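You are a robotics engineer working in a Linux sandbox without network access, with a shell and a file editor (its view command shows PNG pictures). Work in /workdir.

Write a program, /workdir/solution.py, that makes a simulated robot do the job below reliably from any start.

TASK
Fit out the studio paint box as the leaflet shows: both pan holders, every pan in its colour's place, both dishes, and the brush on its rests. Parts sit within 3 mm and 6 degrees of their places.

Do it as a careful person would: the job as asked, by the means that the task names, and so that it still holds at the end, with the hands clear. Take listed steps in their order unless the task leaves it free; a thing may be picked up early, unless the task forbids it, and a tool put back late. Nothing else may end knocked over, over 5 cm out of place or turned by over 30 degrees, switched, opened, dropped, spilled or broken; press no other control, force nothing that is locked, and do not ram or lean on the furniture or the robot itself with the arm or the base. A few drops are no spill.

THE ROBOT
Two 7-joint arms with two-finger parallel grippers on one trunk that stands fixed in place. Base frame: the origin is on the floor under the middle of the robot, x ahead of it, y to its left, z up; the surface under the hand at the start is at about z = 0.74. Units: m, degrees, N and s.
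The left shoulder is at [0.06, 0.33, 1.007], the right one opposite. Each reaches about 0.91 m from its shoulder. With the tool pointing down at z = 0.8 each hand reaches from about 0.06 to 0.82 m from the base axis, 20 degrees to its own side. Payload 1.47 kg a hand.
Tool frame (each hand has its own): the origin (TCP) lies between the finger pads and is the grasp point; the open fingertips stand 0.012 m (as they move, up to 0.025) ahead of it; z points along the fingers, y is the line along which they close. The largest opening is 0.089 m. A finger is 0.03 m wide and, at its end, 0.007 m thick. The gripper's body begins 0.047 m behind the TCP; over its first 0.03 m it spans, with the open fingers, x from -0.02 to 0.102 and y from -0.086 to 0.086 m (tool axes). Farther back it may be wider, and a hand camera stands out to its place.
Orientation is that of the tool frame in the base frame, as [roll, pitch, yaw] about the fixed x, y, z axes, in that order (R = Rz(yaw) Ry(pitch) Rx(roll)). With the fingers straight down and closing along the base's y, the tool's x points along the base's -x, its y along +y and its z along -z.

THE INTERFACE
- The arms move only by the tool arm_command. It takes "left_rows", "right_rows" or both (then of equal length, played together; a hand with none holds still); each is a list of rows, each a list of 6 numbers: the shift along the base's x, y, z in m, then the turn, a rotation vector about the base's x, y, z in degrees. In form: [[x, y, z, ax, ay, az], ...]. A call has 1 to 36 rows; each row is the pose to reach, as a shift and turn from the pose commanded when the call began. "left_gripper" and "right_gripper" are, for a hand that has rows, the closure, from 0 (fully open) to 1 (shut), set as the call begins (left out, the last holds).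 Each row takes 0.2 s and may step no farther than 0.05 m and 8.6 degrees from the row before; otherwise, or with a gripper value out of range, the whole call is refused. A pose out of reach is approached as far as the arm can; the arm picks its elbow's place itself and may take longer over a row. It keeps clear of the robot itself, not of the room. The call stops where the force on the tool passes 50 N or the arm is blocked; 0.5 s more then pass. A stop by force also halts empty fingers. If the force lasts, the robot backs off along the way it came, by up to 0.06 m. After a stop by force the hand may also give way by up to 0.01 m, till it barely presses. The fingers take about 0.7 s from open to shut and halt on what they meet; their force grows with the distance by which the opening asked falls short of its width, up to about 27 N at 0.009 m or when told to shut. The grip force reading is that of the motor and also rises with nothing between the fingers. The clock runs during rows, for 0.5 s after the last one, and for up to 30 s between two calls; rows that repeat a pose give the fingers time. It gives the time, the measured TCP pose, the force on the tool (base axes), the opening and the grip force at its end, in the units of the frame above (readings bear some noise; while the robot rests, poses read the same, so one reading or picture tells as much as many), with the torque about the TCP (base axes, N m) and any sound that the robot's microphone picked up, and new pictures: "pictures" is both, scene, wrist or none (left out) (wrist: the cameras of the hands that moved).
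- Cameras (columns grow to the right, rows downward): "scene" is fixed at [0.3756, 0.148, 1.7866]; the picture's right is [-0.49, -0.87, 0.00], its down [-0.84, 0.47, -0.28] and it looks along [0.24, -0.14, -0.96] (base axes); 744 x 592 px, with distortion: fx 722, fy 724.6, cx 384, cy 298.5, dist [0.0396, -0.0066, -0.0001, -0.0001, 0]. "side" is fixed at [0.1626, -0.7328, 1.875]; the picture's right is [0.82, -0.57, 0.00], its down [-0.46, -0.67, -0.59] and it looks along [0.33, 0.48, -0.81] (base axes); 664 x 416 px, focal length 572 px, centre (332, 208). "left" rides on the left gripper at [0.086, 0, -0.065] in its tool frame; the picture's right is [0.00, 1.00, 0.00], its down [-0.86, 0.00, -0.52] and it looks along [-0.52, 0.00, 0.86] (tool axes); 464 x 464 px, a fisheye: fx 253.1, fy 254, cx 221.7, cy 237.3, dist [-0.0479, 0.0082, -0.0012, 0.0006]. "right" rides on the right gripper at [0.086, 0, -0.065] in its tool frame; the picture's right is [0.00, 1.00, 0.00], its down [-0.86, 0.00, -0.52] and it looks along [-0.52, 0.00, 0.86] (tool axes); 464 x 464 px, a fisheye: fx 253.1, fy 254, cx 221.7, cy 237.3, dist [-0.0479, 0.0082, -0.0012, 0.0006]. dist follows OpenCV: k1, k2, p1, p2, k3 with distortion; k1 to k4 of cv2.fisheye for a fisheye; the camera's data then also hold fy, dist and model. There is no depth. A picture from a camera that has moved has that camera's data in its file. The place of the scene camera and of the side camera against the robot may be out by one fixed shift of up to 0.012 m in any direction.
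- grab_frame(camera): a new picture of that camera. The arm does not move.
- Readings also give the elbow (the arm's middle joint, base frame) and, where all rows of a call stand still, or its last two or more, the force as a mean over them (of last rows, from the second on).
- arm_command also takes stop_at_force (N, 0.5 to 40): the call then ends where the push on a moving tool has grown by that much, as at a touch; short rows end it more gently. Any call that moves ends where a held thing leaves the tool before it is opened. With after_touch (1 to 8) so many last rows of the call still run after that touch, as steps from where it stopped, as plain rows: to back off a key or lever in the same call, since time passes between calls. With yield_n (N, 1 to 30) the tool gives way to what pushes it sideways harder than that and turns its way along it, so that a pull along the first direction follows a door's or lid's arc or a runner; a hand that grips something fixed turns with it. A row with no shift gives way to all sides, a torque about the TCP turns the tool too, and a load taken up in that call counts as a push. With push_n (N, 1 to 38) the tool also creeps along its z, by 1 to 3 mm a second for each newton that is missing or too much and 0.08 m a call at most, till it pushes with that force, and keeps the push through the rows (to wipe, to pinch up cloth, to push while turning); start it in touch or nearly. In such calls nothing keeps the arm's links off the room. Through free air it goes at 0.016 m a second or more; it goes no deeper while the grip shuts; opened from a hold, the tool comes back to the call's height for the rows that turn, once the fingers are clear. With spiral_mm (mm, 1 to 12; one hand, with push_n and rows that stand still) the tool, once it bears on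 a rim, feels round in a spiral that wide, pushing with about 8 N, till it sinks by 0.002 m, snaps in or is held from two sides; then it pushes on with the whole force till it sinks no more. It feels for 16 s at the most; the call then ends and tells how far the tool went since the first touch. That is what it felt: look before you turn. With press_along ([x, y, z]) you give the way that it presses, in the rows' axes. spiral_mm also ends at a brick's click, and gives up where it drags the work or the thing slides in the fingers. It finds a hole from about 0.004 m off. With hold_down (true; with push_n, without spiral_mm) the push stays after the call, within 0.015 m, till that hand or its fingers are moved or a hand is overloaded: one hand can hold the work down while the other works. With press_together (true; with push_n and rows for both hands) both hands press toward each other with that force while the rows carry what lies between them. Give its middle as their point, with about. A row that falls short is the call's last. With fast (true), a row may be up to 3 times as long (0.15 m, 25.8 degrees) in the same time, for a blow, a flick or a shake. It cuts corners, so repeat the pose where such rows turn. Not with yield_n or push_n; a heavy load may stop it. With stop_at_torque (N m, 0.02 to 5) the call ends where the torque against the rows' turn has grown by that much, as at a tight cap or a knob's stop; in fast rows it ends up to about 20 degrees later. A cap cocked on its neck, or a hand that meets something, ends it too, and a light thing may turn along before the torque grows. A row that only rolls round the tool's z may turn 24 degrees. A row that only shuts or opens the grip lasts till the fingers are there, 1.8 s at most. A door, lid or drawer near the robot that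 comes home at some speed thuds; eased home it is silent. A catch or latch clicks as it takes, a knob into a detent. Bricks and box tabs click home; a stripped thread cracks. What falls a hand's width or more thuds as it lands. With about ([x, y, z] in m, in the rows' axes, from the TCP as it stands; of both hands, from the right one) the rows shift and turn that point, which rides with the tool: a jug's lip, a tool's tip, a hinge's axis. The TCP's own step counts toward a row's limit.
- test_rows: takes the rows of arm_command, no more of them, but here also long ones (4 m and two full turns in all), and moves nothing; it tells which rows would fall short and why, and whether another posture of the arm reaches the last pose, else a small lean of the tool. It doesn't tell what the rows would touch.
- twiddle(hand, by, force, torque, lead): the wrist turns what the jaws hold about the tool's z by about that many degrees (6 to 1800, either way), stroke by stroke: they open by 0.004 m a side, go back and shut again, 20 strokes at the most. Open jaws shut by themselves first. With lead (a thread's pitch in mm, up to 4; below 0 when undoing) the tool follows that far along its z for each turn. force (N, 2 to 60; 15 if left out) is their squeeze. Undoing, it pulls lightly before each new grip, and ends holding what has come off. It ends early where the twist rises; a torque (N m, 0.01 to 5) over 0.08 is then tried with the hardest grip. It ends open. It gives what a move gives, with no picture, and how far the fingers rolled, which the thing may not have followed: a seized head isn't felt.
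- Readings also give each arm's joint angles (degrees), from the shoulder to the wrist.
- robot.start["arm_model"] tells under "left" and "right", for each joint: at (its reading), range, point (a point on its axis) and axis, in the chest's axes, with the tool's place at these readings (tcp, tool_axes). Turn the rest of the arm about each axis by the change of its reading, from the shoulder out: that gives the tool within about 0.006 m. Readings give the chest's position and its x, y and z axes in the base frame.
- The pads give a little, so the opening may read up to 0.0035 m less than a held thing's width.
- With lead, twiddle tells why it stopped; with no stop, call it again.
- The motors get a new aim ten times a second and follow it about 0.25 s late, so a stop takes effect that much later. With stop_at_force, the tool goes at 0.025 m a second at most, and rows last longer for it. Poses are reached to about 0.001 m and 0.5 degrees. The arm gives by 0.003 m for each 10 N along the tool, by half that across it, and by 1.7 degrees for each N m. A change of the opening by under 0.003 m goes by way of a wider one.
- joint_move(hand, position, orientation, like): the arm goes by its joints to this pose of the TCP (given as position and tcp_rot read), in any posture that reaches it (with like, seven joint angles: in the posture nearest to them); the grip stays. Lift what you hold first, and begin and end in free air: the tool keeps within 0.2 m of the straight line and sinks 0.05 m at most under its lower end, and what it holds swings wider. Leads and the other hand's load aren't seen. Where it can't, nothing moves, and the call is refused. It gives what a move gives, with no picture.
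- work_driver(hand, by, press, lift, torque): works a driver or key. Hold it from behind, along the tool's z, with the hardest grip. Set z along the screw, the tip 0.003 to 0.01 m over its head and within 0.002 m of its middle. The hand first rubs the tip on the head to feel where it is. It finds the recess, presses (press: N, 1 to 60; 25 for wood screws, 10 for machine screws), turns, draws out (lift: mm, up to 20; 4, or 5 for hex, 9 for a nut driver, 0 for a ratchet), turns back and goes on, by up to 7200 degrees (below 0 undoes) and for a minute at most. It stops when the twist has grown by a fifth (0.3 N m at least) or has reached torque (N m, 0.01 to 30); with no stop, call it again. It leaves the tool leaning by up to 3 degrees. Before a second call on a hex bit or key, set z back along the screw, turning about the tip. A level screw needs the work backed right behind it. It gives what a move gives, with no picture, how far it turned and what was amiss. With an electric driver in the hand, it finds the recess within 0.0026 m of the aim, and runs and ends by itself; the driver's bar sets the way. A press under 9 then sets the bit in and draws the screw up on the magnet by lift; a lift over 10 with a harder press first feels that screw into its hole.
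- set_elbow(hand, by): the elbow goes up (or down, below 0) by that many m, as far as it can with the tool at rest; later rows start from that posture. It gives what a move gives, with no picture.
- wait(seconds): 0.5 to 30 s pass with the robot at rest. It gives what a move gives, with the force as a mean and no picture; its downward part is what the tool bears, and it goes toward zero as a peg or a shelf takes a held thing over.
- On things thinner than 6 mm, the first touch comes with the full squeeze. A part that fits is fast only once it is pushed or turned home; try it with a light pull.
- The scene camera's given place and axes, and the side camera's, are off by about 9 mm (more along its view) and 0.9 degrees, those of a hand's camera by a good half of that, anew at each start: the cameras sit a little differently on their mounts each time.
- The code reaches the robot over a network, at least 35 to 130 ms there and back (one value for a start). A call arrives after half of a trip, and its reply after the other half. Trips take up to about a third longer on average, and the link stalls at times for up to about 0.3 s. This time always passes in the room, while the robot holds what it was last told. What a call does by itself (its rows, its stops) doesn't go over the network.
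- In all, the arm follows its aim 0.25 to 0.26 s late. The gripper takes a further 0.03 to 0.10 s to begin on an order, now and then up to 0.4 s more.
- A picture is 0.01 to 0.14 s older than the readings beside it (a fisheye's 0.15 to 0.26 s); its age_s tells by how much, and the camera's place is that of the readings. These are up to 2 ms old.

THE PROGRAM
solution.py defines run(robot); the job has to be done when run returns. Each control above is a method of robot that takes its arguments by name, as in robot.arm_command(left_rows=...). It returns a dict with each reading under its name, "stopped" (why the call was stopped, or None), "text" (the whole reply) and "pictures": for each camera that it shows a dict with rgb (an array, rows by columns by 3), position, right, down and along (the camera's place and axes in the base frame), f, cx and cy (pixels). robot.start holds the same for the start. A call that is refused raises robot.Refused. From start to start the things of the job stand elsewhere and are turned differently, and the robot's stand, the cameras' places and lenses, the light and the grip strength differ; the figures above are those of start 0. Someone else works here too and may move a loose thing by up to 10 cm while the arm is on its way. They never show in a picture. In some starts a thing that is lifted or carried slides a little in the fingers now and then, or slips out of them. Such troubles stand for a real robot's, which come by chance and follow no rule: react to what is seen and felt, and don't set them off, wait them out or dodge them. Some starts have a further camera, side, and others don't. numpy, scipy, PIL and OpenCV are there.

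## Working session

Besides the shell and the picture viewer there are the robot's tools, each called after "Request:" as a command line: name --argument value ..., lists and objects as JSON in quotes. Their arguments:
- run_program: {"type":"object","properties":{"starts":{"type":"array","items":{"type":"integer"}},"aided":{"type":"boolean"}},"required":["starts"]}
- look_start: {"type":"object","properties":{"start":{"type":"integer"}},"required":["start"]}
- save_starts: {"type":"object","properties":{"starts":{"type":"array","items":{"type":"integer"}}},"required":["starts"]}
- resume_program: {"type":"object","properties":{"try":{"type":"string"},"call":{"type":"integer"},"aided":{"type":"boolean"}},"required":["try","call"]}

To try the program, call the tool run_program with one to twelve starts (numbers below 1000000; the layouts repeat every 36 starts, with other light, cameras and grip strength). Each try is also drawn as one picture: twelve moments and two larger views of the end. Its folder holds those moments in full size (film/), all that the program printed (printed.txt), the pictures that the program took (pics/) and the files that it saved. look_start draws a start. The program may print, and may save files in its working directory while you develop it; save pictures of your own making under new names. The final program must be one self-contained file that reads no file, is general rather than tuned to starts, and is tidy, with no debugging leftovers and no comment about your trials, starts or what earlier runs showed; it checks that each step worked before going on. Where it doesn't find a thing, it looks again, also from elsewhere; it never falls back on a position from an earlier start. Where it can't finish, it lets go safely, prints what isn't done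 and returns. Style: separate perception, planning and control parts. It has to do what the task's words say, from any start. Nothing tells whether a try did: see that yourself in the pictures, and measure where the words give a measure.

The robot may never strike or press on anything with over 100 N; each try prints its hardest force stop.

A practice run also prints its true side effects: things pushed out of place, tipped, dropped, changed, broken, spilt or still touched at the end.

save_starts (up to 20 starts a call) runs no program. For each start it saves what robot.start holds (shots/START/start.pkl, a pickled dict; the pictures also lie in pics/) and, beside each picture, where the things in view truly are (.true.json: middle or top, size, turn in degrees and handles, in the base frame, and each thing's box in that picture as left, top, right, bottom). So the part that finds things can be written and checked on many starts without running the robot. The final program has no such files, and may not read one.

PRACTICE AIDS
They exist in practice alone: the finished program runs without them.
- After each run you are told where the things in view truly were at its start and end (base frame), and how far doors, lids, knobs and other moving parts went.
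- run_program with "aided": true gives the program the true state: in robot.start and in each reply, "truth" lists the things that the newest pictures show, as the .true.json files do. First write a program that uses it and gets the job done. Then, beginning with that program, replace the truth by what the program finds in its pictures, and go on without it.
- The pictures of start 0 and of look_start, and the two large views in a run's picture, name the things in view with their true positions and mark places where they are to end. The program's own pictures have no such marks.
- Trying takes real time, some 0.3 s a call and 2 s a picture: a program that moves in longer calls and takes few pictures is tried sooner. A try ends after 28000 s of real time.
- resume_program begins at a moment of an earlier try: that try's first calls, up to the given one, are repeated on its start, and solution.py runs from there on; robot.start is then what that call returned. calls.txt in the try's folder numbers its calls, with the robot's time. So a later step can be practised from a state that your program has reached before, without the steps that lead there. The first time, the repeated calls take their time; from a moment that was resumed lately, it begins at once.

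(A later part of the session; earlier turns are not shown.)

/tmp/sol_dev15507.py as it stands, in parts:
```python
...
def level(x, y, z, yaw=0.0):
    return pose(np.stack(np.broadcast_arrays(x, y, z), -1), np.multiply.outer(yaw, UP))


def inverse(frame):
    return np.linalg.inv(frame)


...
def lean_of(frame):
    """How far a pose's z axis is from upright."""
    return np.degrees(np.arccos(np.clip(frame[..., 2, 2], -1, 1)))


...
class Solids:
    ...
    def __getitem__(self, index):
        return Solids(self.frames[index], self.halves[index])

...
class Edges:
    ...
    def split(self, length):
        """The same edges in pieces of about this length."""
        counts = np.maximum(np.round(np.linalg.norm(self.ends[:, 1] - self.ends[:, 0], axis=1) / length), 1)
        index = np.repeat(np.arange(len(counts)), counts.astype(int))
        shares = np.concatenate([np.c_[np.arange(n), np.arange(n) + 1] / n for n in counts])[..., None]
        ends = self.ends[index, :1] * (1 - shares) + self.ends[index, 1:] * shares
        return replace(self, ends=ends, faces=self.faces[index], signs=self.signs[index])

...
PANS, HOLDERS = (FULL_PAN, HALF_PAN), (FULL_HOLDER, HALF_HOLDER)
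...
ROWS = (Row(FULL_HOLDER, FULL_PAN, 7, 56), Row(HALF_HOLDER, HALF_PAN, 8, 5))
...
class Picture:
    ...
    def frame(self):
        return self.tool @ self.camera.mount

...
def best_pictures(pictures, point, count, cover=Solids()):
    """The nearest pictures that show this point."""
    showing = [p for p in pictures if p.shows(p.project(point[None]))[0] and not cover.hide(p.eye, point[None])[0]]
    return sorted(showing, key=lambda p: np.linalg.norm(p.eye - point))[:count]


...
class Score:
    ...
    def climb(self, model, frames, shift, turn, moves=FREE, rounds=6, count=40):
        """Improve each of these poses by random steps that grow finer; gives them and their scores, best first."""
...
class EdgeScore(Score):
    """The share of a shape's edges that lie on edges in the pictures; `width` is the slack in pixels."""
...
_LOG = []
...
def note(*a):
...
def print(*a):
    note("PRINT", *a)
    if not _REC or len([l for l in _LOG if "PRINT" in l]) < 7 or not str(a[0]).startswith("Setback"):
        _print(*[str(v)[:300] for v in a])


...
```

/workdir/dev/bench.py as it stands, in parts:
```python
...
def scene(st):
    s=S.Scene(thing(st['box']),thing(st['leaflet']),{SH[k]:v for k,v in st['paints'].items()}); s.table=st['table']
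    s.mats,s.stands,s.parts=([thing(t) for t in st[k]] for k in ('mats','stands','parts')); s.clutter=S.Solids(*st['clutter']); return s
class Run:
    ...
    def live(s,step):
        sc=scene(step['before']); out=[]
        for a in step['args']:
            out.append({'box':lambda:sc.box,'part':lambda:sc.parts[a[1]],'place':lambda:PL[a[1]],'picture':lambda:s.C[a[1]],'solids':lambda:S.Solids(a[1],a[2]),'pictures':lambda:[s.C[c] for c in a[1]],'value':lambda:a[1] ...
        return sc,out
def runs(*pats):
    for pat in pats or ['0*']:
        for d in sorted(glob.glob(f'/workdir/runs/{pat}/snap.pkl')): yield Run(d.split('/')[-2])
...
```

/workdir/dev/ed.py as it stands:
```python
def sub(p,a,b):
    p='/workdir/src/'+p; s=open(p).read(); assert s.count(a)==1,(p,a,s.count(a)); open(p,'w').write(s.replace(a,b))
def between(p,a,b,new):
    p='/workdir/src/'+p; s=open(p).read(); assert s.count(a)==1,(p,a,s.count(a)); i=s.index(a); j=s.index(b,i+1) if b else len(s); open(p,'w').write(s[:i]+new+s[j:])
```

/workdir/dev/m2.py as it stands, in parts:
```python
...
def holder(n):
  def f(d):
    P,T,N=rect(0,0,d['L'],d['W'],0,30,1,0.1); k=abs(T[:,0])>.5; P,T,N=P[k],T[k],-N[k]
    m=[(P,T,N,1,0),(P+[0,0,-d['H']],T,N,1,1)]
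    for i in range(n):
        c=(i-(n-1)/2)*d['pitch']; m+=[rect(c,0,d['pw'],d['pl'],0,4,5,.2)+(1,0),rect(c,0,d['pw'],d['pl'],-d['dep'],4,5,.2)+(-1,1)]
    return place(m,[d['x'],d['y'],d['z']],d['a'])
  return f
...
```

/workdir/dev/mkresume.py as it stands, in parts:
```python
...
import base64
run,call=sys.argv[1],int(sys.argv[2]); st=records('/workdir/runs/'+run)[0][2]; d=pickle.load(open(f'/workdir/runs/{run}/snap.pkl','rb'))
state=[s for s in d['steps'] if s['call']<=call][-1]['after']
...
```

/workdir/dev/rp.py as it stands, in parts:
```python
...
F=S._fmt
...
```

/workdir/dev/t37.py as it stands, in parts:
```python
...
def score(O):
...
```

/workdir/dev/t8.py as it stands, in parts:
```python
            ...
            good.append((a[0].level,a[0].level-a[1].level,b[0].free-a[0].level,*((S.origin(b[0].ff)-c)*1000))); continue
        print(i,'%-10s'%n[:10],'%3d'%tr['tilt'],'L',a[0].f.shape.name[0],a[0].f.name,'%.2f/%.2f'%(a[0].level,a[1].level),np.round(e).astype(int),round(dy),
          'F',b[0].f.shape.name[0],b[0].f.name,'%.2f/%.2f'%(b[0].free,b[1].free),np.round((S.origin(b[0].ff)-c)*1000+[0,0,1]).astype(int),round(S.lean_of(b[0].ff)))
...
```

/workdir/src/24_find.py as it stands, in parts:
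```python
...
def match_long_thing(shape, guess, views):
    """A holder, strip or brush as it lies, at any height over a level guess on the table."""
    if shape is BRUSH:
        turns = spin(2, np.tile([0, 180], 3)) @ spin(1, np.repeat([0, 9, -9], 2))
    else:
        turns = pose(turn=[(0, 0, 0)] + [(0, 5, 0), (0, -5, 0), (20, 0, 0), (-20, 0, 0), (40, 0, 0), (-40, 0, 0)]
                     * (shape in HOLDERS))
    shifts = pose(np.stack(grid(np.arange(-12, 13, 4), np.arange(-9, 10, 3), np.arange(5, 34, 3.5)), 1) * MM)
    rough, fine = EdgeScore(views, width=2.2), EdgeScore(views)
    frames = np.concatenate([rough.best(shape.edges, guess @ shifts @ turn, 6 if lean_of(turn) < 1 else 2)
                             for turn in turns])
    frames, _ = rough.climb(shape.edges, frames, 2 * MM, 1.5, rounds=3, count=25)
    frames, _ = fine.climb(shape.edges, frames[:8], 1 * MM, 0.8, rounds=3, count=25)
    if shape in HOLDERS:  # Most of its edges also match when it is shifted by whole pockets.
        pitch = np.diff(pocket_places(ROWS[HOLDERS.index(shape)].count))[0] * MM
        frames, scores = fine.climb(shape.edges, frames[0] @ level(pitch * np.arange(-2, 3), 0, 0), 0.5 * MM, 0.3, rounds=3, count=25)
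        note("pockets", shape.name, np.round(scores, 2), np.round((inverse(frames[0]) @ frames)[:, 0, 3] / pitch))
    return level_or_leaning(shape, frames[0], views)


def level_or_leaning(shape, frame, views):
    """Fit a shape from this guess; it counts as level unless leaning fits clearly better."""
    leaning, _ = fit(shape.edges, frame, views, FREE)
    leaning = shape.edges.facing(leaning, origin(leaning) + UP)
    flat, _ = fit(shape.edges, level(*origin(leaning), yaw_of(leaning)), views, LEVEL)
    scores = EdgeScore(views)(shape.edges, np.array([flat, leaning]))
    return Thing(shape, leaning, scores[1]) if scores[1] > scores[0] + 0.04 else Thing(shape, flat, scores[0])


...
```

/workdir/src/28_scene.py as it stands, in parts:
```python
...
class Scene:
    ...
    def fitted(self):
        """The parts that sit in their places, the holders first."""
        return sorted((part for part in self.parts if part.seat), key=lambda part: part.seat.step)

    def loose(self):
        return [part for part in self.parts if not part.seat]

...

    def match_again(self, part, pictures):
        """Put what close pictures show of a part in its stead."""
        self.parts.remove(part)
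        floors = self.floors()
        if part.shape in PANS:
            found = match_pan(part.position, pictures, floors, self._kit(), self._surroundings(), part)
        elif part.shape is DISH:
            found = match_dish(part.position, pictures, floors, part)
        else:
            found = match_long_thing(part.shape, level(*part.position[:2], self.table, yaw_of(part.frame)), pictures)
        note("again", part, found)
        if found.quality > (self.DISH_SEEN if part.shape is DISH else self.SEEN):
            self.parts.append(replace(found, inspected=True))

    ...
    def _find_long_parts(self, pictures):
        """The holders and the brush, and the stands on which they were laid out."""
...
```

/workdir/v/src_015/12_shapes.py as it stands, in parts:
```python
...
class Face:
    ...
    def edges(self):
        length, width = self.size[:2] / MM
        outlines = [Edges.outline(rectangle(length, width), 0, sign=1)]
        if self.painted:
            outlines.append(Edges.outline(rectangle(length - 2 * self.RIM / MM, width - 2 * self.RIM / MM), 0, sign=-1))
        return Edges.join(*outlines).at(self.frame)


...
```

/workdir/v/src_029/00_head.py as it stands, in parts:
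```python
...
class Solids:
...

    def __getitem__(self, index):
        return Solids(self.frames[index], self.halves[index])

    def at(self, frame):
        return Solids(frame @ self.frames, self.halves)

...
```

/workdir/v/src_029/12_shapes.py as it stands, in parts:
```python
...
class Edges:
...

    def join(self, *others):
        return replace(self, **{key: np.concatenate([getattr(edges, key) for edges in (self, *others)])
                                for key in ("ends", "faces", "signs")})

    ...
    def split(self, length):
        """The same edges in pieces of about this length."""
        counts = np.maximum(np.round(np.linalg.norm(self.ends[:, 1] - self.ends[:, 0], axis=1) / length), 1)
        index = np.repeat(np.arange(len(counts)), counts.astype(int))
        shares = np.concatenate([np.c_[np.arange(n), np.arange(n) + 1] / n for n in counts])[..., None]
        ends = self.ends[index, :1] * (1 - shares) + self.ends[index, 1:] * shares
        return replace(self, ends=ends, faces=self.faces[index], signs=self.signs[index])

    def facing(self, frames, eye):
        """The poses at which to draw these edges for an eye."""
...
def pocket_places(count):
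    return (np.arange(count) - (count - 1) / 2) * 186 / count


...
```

```bash
cd /workdir/dev; ls ../runs/*/snap.pkl | wc -l; ls ../runs/*/snap.pkl | sed 's/.*runs\///; s/\/snap.pkl//' | tr '\n' ' '; cat rp.py | head -60; cat hook.py | head -60
```

```text
39
015_start0 015_start14 015_start16 015_start22 015_start26 015_start4 015_start8 015_start9 017_start1 017_start10 017_start11 017_start2 017_start22 017_start24 017_start29 017_start34 017_start6 017_start7 018_start12 018_start15 018_start17 018_start18 018_start19 018_start20 018_start23 018_start25 018_start27 018_start28 020_start13 020_start16 020_start19 020_start8 020_start9 021_start1 021_start17 023_start52 023_start57 025_start103 029_start86 from data import *
import time
def replay(path,n0=30):
    cams,P,log=load(path); first=P[:n0]
    for c in cams.values(): S.balance_colours(c,first[:18])
    box=S.find_box(first[:18],.74); S.calibrate(list(cams.values()),first,box)
    return cams,P,box,{p.call:p for p in P}
def crop(p,c,r=24,k=4,gain=150):
    u=p.project(c[None])[0]; M=np.array([[k,0,r*k-k*u[0]],[0,k,r*k-k*u[1]]],np.float32)
    return cv2.warpAffine(bgr(p.image*gain),M,(2*r*k,2*r*k),flags=cv2.INTER_CUBIC),M
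def overlay(im,M,p,edges,frame,col=(0,0,255)):
    px,clear=S.draw_edges(edges,frame[None],p)
    for a,b in px[0][clear[0]]:
        cv2.line(im,tuple(np.round((M@np.r_[a,1])*16).astype(int)),tuple(np.round((M@np.r_[b,1])*16).astype(int)),col,1,cv2.LINE_AA,4)
F=S._fmt
def delta(a,b): return F(S.nudge(S.pose(),S.origin(a)-S.origin(b),S.turn_of(a@S.inverse(b))))


# ---- dev hook (not part of the final program) ----
import pickle as _pickle, time as _time, traceback as _tb, os as _os

_LOG = []
_REC = None
_MOST_CALLS = 620


def _fmt(v):
    if isinstance(v, Thing):
        p = v.position / MM
        return "<%s %.1f,%.1f,%.1f y%.0f l%.0f q%.2f%s>" % (v.shape.name, *p, yaw_of(v.frame), lean_of(v.frame), v.quality, " S" if v.seat else "")
    if isinstance(v, Transfer):
        t = v.part.frame @ v.pick
        return "%s %s -> %s w%.0f/%.0f lean%.0f cost%.2f tip%s" % (v.side, _fmt(v.part), v.place.name if v.place else "aside" + _fmt(v.goal), v.grips.width / MM, v.grips.opening / MM, 180 - lean_of(t), v.cost, np.round(origin(inverse(v.hold)) / MM - [0, 0, tip_reach(v.grips.width) / MM], 1))
    if isinstance(v, Scene):
        ch = {id(p): k.name for k, p in v.choice().items()}
        return "\n   ".join([""] + ["%s %s" % (ch.get(id(p), "-"), _fmt(p)) for p in v.loose() + v.stands + v.mats + [v.box, v.leaflet]] + ["missing " + str([p.name for p in v.empty_places() if p.name not in ch.values()]) + " clutter %d" % len(v.clutter)])
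    if isinstance(v, np.ndarray) and v.shape == (4, 4):
        return "[%.1f %.1f %.1f|%.1f %.1f %.1f]" % (*(origin(v) / MM), *turn_of(v))
    if isinstance(v, (float, np.floating)):
        return "%.2f" % v
    return str(v)


def note(*a):
    if a[0] in ("track", "box"):
        d = nudge(pose(), origin(a[2]) - a[1].position, turn_of(a[2] @ inverse(a[1].frame)))
        a = (a[0], a[1].shape.name, d, a[3])
    line = "%d %s" % (len(_REC.log) - 1 if _REC else 0, " ".join(_fmt(v) for v in a))
    _LOG.append(line)
    if _REC and _REC.live:
        with open("log.txt", "a") as f:
            f.write(line + "\n")


_print = print


def print(*a):
    note("PRINT", *a)
    if not _REC or len([l for l in _LOG if "PRINT" in l]) < 7 or not str(a[0]).startswith("Setback"):
        _print(*[str(v)[:300] for v in a])


class _Recorder:
    def __init__(self, robot, live=True):
        self._robot, self.Refused, self.start, self.log, self.live = robot, robot.Refused, robot.start, [], live
        if live and len(self.start.get("pictures") or {}) < 3:
            self.start = dict(_RESUME, **self.start)
            self.start["pictures"] = {side: robot.grab_frame(camera=side)["pictures"][side] for side in SIDES}
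        self._add("start", {}, self.start)

    def _add(self, name, kw, reply):
        self.log.append(name)
        if not self.live:
            return
        reply = dict(reply)
```

```bash
cd /workdir/dev; cat > t76.py <<'EOF'
from bench import *
MM=S.MM
def part(e,m): return S.replace(e,ends=e.ends[m],faces=e.faces[m],signs=e.signs[m])
def report(tag,shape,frame,views):
    row=S.ROWS[S.HOLDERS.index(shape)]; pitch=186/row.count*MM
    fine=S.EdgeScore(views); e=shape.edges; x=e.ends[:,:,0].mean(1)
    fr=frame@S.level(pitch*np.arange(-2,3),0,0)
    fr=np.array([fine.climb(e,f[None],.5*MM,.3,rounds=3,count=25)[0][0] for f in fr])
    full=fine(e,fr); lim=93*MM-pitch
    ends=fine(part(e,np.abs(x)>lim),fr); a,b=fine(part(e,x>lim),fr),fine(part(e,x<-lim),fr)
    def m(s): return '%.2f/%.2f'%(s[2],np.delete(s,2).max())
    print(tag,shape.name[:4],'z%.0f l%.0f'%(frame[2,3]/MM,S.lean_of(frame)),'full',m(full),'ends',m(ends),'min',m(np.minimum(a,b)),len(views),flush=True)
for r in runs(*sys.argv[1:]):
    n=0
    for st in r.steps:
        if st['kind']=='match_again':
            sc,args=r.live(st)
            if args[0].shape in S.HOLDERS:
                af=scene(st['after']).parts[-1]
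                if af.shape is args[0].shape: report('%s %d again'%(r.name,st['call']),af.shape,af.frame,args[1])
        elif st['kind']=='update':
            sc,args=r.live(st)
            for p in scene(st['after']).loose():
                if p.shape in S.HOLDERS: report('%s %d survey'%(r.name,st['call']),p.shape,p.frame,S.best_pictures(args[0],p.position,5))
EOF
(timeout 550 python t76.py '029_*' '025_*' '023_*' '021_*' '020_*' '015_*' > ../v/t76a.txt 2>&1 &) ; timeout 550 python t76.py '017_*' '018_*' > ../v/t76b.txt 2>&1; sleep 5; wc -l ../v/t76?.txt; head -40 ../v/t76a.txt
```

```text
  113 ../v/t76a.txt
  117 ../v/t76b.txt
  230 total
029_start86 35 survey full z762 l0 full 0.69/0.59 ends 0.68/0.42 min 0.66/0.19 5
029_start86 35 survey half z762 l0 full 0.67/0.61 ends 0.64/0.40 min 0.62/0.20 5
029_start86 38 again full z762 l0 full 0.74/0.68 ends 0.67/0.52 min 0.66/0.21 3
029_start86 54 again half z762 l0 full 0.74/0.70 ends 0.66/0.52 min 0.64/0.28 3
029_start86 65 again half z743 l0 full 0.71/0.69 ends 0.59/0.49 min 0.56/0.36 3
029_start86 89 survey half z743 l0 full 0.49/0.53 ends 0.44/0.55 min 0.37/0.53 5
029_start86 92 again half z743 l0 full 0.64/0.72 ends 0.36/0.66 min 0.15/0.64 3
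029_start86 115 again half z743 l0 full 0.64/0.70 ends 0.35/0.57 min 0.13/0.56 3
029_start86 138 again half z743 l0 full 0.64/0.70 ends 0.34/0.56 min 0.12/0.56 3
029_start86 161 again half z743 l0 full 0.65/0.70 ends 0.36/0.56 min 0.14/0.55 3
029_start86 184 again half z742 l0 full 0.65/0.71 ends 0.36/0.59 min 0.14/0.57 3
029_start86 207 again half z743 l0 full 0.65/0.70 ends 0.36/0.57 min 0.14/0.56 3
029_start86 230 again half z743 l0 full 0.64/0.70 ends 0.35/0.57 min 0.13/0.56 3
029_start86 253 again half z743 l0 full 0.64/0.70 ends 0.35/0.57 min 0.13/0.56 3
029_start86 276 again half z743 l0 full 0.64/0.69 ends 0.35/0.55 min 0.12/0.53 3
029_start86 295 survey half z742 l0 full 0.55/0.51 ends 0.54/0.41 min 0.49/0.29 5
029_start86 326 survey half z743 l0 full 0.54/0.51 ends 0.51/0.41 min 0.47/0.31 5
029_start86 350 survey half z743 l0 full 0.56/0.51 ends 0.54/0.41 min 0.51/0.27 5
029_start86 374 survey half z743 l0 full 0.55/0.51 ends 0.54/0.41 min 0.51/0.27 5
029_start86 398 survey half z743 l0 full 0.55/0.51 ends 0.55/0.42 min 0.49/0.30 5
029_start86 422 survey half z742 l0 full 0.56/0.52 ends 0.55/0.41 min 0.52/0.29 5
029_start86 446 survey half z743 l0 full 0.56/0.51 ends 0.54/0.41 min 0.52/0.27 5
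025_start103 35 survey full z763 l0 full 0.65/0.58 ends 0.63/0.37 min 0.62/0.17 5
025_start103 35 survey half z763 l0 full 0.67/0.61 ends 0.62/0.41 min 0.60/0.23 5
025_start103 38 again full z763 l0 full 0.75/0.69 ends 0.67/0.49 min 0.66/0.19 3
025_start103 53 again half z763 l0 full 0.73/0.69 ends 0.65/0.47 min 0.64/0.23 3
023_start52 35 survey full z763 l0 full 0.73/0.63 ends 0.67/0.39 min 0.64/0.19 5
023_start52 35 survey half z763 l0 full 0.71/0.65 ends 0.65/0.43 min 0.61/0.23 5
023_start52 38 again full z763 l0 full 0.77/0.70 ends 0.72/0.51 min 0.68/0.21 3
023_start52 49 again full z744 l0 full 0.73/0.67 ends 0.62/0.46 min 0.59/0.14 3
023_start52 65 again half z762 l0 full 0.77/0.72 ends 0.69/0.51 min 0.68/0.27 3
023_start52 76 again half z744 l0 full 0.75/0.71 ends 0.63/0.46 min 0.58/0.21 3
023_start57 35 survey full z762 l0 full 0.74/0.67 ends 0.72/0.42 min 0.72/0.25 5
023_start57 35 survey half z763 l0 full 0.75/0.69 ends 0.69/0.48 min 0.67/0.26 5
023_start57 38 again full z762 l0 full 0.80/0.73 ends 0.74/0.51 min 0.73/0.23 3
023_start57 64 survey full z761 l0 full 0.75/0.66 ends 0.74/0.44 min 0.73/0.26 5
023_start57 64 survey half z762 l0 full 0.76/0.70 ends 0.69/0.49 min 0.67/0.26 5
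023_start57 68 again full z761 l0 full 0.78/0.71 ends 0.76/0.50 min 0.71/0.14 3
023_start57 83 again half z762 l0 full 0.77/0.72 ends 0.69/0.49 min 0.67/0.23 3
021_start1 35 survey full z763 l0 full 0.74/0.65 ends 0.73/0.42 min 0.72/0.23 5
```

```bash
cd /workdir/v; cat t76a.txt t76b.txt | grep -v start86 | awk '{split($8,a,"/"); split($10,b,"/"); split($12,c,"/"); printf "%.2f %.2f %.2f %s\n", c[1]-c[2], b[1]-b[2], a[1]-a[2], $0}' | sort -n | head -12; pgrep -f t76.py
```

```text
-0.46 -0.24 -0.08 017_start22 223 again full z744 l0 full 0.41/0.49 ends 0.31/0.55 min 0.07/0.53 3
-0.42 -0.31 -0.08 017_start22 181 survey full z760 l0 full 0.60/0.68 ends 0.38/0.69 min 0.20/0.62 5
-0.35 -0.24 -0.06 017_start22 184 again full z760 l0 full 0.54/0.60 ends 0.40/0.64 min 0.19/0.54 3
-0.14 -0.14 -0.03 017_start22 248 again full z748 l22 full 0.42/0.45 ends 0.25/0.39 min 0.10/0.24 3
0.13 0.07 0.02 018_start23 102 survey half z743 l0 full 0.53/0.51 ends 0.50/0.43 min 0.47/0.34 5
0.20 0.18 0.03 017_start7 64 again half z744 l0 full 0.76/0.73 ends 0.67/0.49 min 0.55/0.35 3
0.22 0.08 0.02 018_start18 105 again half z744 l0 full 0.74/0.72 ends 0.62/0.54 min 0.59/0.37 3
0.24 0.17 0.03 017_start22 296 survey full z744 l0 full 0.54/0.51 ends 0.54/0.37 min 0.48/0.24 5
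0.29 0.12 0.03 020_start16 77 again half z763 l0 full 0.75/0.72 ends 0.65/0.53 min 0.62/0.33 3
0.30 0.18 0.04 018_start27 79 survey half z765 l0 full 0.70/0.66 ends 0.65/0.47 min 0.57/0.27 5
0.32 0.13 0.03 017_start34 104 again half z762 l0 full 0.74/0.71 ends 0.65/0.52 min 0.63/0.31 3
0.32 0.13 0.03 018_start20 76 again half z763 l0 full 0.73/0.70 ends 0.64/0.51 min 0.61/0.29 3
```

```bash
cd /workdir/dev; cat ed.py; python - <<'EOF'
from ed import *
between('24_find.py','    if shape in HOLDERS:  # Most of its edges','def level_or_leaning','''    return level_or_leaning(shape, match_ends(shape, frames[0], fine) if shape in HOLDERS else frames[0], views)


def match_ends(holder, frame, score):
    """Most of a holder's edges also match when it is shifted by whole pockets; the weaker of its two ends decides."""
    places = pocket_places(ROWS[HOLDERS.index(holder)].count) * MM
    shifts = level((places[1] - places[0]) * np.arange(-2, 3), 0, 0)
    frames, scores = score.climb(holder.edges, frame @ shifts, 0.5 * MM, 0.3, rounds=3, count=25)
    along = holder.edges.ends[..., 0].mean(1)
    ends = [score(holder.edges[side * along > places[-2:].mean()], frames) for side in (-1, 1)]
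    note("pockets", holder.name, np.round(scores + np.min(ends, 0), 2), (inverse(frame) @ frames)[:, 0, 3].round(3))
    return frames[np.argmax(scores + np.min(ends, 0))]


''')
sub('12_shapes.py','''    def join(self, *others):
        return replace(self, **{key''','''    def __getitem__(self, index):
        return replace(self, ends=self.ends[index], faces=self.faces[index], signs=self.signs[index])

    def join(self, *others):
        return replace(self, **{key''')
sub('12_shapes.py','''        return replace(self, ends=ends, faces=self.faces[index], signs=self.signs[index])

    def facing''','''        return replace(self[index], ends=ends)

    def facing''')
EOF
sed -n '/^def match_long_thing/,/^def level_or_leaning/p' ../src/24_find.py; cat build.sh final.sh; head -30 data.py
```

```text
def sub(p,a,b):
    p='/workdir/src/'+p; s=open(p).read(); assert s.count(a)==1,(p,a,s.count(a)); open(p,'w').write(s.replace(a,b))
def between(p,a,b,new):
    p='/workdir/src/'+p; s=open(p).read(); assert s.count(a)==1,(p,a,s.count(a)); i=s.index(a); j=s.index(b,i+1) if b else len(s); open(p,'w').write(s[:i]+new+s[j:])
def match_long_thing(shape, guess, views):
    """A holder, strip or brush as it lies, at any height over a level guess on the table."""
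    if shape is BRUSH:
        turns = spin(2, np.tile([0, 180], 3)) @ spin(1, np.repeat([0, 9, -9], 2))
    else:
        turns = pose(turn=[(0, 0, 0)] + [(0, 5, 0), (0, -5, 0), (20, 0, 0), (-20, 0, 0), (40, 0, 0), (-40, 0, 0)]
                     * (shape in HOLDERS))
    shifts = pose(np.stack(grid(np.arange(-12, 13, 4), np.arange(-9, 10, 3), np.arange(5, 34, 3.5)), 1) * MM)
    rough, fine = EdgeScore(views, width=2.2), EdgeScore(views)
    frames = np.concatenate([rough.best(shape.edges, guess @ shifts @ turn, 6 if lean_of(turn) < 1 else 2)
                             for turn in turns])
    frames, _ = rough.climb(shape.edges, frames, 2 * MM, 1.5, rounds=3, count=25)
    frames, _ = fine.climb(shape.edges, frames[:8], 1 * MM, 0.8, rounds=3, count=25)
    return level_or_leaning(shape, match_ends(shape, frames[0], fine) if shape in HOLDERS else frames[0], views)


def match_ends(holder, frame, score):
    """Most of a holder's edges also match when it is shifted by whole pockets; the weaker of its two ends decides."""
    places = pocket_places(ROWS[HOLDERS.index(holder)].count) * MM
    shifts = level((places[1] - places[0]) * np.arange(-2, 3), 0, 0)
    frames, scores = score.climb(holder.edges, frame @ shifts, 0.5 * MM, 0.3, rounds=3, count=25)
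    along = holder.edges.ends[..., 0].mean(1)
    ends = [score(holder.edges[side * along > places[-2:].mean()], frames) for side in (-1, 1)]
    note("pockets", holder.name, np.round(scores + np.min(ends, 0), 2), (inverse(frame) @ frames)[:, 0, 3].round(3))
    return frames[np.argmax(scores + np.min(ends, 0))]


def level_or_leaning(shape, frame, views):
#!/bin/sh
cd /workdir; cat src/*.py dev/hook.py dev/plans.py > solution.py; python -c "import solution"
#!/bin/sh
# final.sh OUT : the program without the dev notes and hook
cat /workdir/src/*.py | grep -v '^ *note(' | python -c "import sys; sys.stdout.write(sys.stdin.read().rstrip() + '\n')" > ${1:-/workdir/solution.py}
import pickle, glob, json, sys, numpy as np, cv2, importlib.util, os
sys.path.insert(0,'/workdir/dev')
from mont import mont
PATH='/tmp/sol_dev%d.py'%os.getpid()
def module():
    src=''.join(open(f).read() for f in sorted(glob.glob('/workdir/src/*.py'))+['/workdir/dev/hook.py'])
    open(PATH,'w').write(src)
    spec=importlib.util.spec_from_file_location('sol_dev',PATH); m=importlib.util.module_from_spec(spec); sys.modules['sol_dev']=m; spec.loader.exec_module(m); import linecache; linecache.getlines(PATH); return m
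S=module()
def unpack(rep):
    rep=dict(rep)
    if rep.get('pictures'): rep['pictures']={k:dict(v,rgb=cv2.imdecode(v['rgb'],1)) for k,v in rep['pictures'].items()}
    return rep
def tool(rep,h):
    T=S.pose(rep[h+'_position']); T[:3,:3]=S.Rotation.from_euler('xyz',rep[h+'_tcp_rot'],degrees=True).as_matrix(); return T
def records(path):
    f=open(path+'/rec.pkl','rb'); out=[]
    while True:
        try: out.append(pickle.load(f))
        except (EOFError,pickle.UnpicklingError): break
    return out[0] if isinstance(out[0],list) else out
def load(path):
    log=records(path); st=unpack(log[0][2])
    cams={h:S.Camera(st['pictures'][h],tool(st,h)) for h in S.SIDES}; P=[]
    for n,(name,kw,rep) in enumerate(log[1:]):
        for h,p in (unpack(rep).get('pictures') or {}).items():
            if h in cams and h+'_position' in rep:
                P.append(S.Picture(cams[h],p['rgb'],tool(rep,h),rep[h+'_gripper_width'])); P[-1].call=n+1; P[-1].side=h
    return cams,P,log
def surveydir(i): return sorted(glob.glob(f'/workdir/data/start{i}'))[-1]
```

```bash
cd /workdir/dev; cat > t75.py <<'EOF'
from bench import *
import time
MM=S.MM
def d(a,b): return np.round((S.inverse(a.frame)@b.frame)[:3,3]/MM,1)
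for r in runs(*sys.argv[1:]):
    for st in r.steps:
        if st['kind']=='match_again':
            sc,args=r.live(st)
            if args[0].shape in S.HOLDERS:
                old=scene(st['after']).parts[-1]; S._LOG.clear(); sc.match_again(*args); new=sc.parts[-1]
                flag='DIFF' if np.abs(d(old,new)).max()>1.5 else 'same'
                print(flag,r.name,st['call'],F(old),F(new),d(old,new),S._LOG[0].split('holder')[1],flush=True)
        elif st['kind']=='update':
            af=scene(st['after']); olds=[p for p in af.loose() if p.shape in S.HOLDERS]
            if olds and (st['call']>36 or '--all' in sys.argv):
                sc,args=r.live(st); sc.parts=sc.fitted(); sc.mats=af.mats; S._LOG.clear(); sc._find_long_parts(args[0])
                for old in olds:
                    new=[p for p in sc.loose() if p.shape is old.shape]
                    print('DIFF' if not new or np.abs(d(old,new[0])).max()>1.5 else 'same',r.name,st['call'],'survey',F(old),[F(p) for p in new],new and d(old,new[0]),len(sc.stands),flush=True)
EOF
(timeout 570 python t75.py '029_*' '025_*' '023_*' '021_*' '020_*' '015_*' > ../v/t75a.txt 2>&1 &) ; timeout 570 python t75.py '017_*' '018_*' > ../v/t75b.txt 2>&1; sleep 3; cat ../v/t75?.txt | grep -c same;  cat ../v/t75?.txt | grep -v ^same | cut -c1-260; pgrep -f t75.py
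```

```text
117
DIFF 029_start86 89 survey <half pan holder 322.0,-87.7,742.9 y11 l0 q0.46> ['<half pan holder 344.6,-83.2,742.8 y11 l0 q0.50>'] [23.1  0.  -0.1] 3
DIFF 029_start86 92 <half pan holder 322.1,-87.4,743.0 y11 l0 q0.64> <half pan holder 344.8,-82.9,742.9 y11 l0 q0.72> [23.2 -0.  -0. ]  [1.37 0.88 0.8  0.66 0.63] [ 0.023  0.046 -0.    -0.023 -0.046]
DIFF 029_start86 115 <half pan holder 339.8,-29.7,742.9 y12 l0 q0.65> <half pan holder 362.5,-25.1,742.9 y11 l0 q0.70> [23.2 -0.  -0. ]  [1.24 0.89 0.76 0.8  0.61] [ 0.023  0.046  0.    -0.023 -0.046]
DIFF 029_start86 138 <half pan holder 340.9,-29.4,743.0 y11 l0 q0.64> <half pan holder 363.7,-24.9,743.0 y11 l0 q0.70> [23.2 -0.  -0. ]  [1.24 0.9  0.77 0.81 0.56] [ 0.023  0.047  0.    -0.023 -0.046]
DIFF 029_start86 161 <half pan holder 340.0,-30.1,743.0 y12 l0 q0.64> <half pan holder 362.7,-25.4,743.0 y12 l0 q0.70> [23.2 -0.  -0. ]  [1.26 0.91 0.78 0.82 0.61] [ 0.023  0.046 -0.    -0.023 -0.046]
DIFF 029_start86 184 <half pan holder 339.1,-30.1,742.4 y12 l0 q0.65> <half pan holder 361.8,-25.5,742.5 y12 l0 q0.71> [23.2 -0.   0. ]  [1.26 0.88 0.78 0.75 0.66] [ 0.023  0.046 -0.    -0.023 -0.046]
DIFF 029_start86 207 <half pan holder 340.0,-28.2,742.9 y12 l0 q0.64> <half pan holder 362.7,-23.6,742.9 y12 l0 q0.70> [23.2 -0.  -0. ]  [1.25 0.9  0.78 0.79 0.62] [ 0.023  0.047  0.    -0.023 -0.046]
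DIFF 029_start86 230 <half pan holder 340.1,-30.3,742.9 y12 l0 q0.64> <half pan holder 362.8,-25.6,742.9 y12 l0 q0.69> [23.2 -0.   0. ]  [1.24 0.9  0.77 0.79 0.64] [ 0.023  0.046  0.    -0.023 -0.046]
DIFF 029_start86 253 <half pan holder 340.7,-30.0,743.0 y12 l0 q0.64> <half pan holder 363.4,-25.3,742.9 y12 l0 q0.70> [23.2 -0.  -0. ]  [1.25 0.89 0.78 0.79 0.65] [ 0.023  0.046 -0.    -0.023 -0.046]
DIFF 029_start86 276 <half pan holder 339.7,-30.1,743.3 y12 l0 q0.64> <half pan holder 362.4,-25.4,743.3 y12 l0 q0.69> [23.2 -0.  -0. ]  [1.22 0.91 0.76 0.75 0.64] [ 0.023  0.046 -0.    -0.023 -0.046]
DIFF 017_start1 150 survey <full pan holder 464.8,-12.4,759.9 y176 l0 q0.69> [] [] 3
DIFF 017_start22 181 survey <full pan holder 465.3,74.2,759.9 y176 l0 q0.58> [] [] 3
DIFF 017_start22 184 <full pan holder 464.7,74.1,759.7 y176 l0 q0.51> <full pan holder 491.1,72.0,760.0 y176 l1 q0.61> [-26.5   0.1   0.3]  [1.27 0.75 0.71 0.49 0.44] [-0.027 -0.054 -0.     0.027  0.053]
DIFF 017_start22 223 <full pan holder 309.8,-120.3,743.9 y175 l0 q0.40> <full pan holder 336.4,-122.4,743.6 y175 l0 q0.49> [-26.6  -0.   -0.2]  [1.02 0.62 0.48 0.4  0.5 ] [-0.027 -0.053 -0.     0.027  0.053]
DIFF 017_start22 248 <full pan holder 313.4,-149.7,747.8 y176 l22 q0.41> <full pan holder 331.4,-150.7,749.2 y176 l22 q0.39> [-18.   -0.5   0.6]  [0.65 0.43 0.5  0.44 0.34] [-0.026 -0.053 -0.     0.027  0.054]
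15688
15690
```

```bash
cd /workdir; sleep 45; cat v/t75?.txt | grep -c same;  cat v/t75?.txt | grep -v ^same | cut -c1-200 | tail -n +16; pkill -f t75.py; cat dev/plans.py; sh dev/build.sh; cp -r src v/src_030; cp dev/plans.py v/src_030/99_plans.txt
```

```text
141


_SIGNS.update({})
_PLANS.update({})
```

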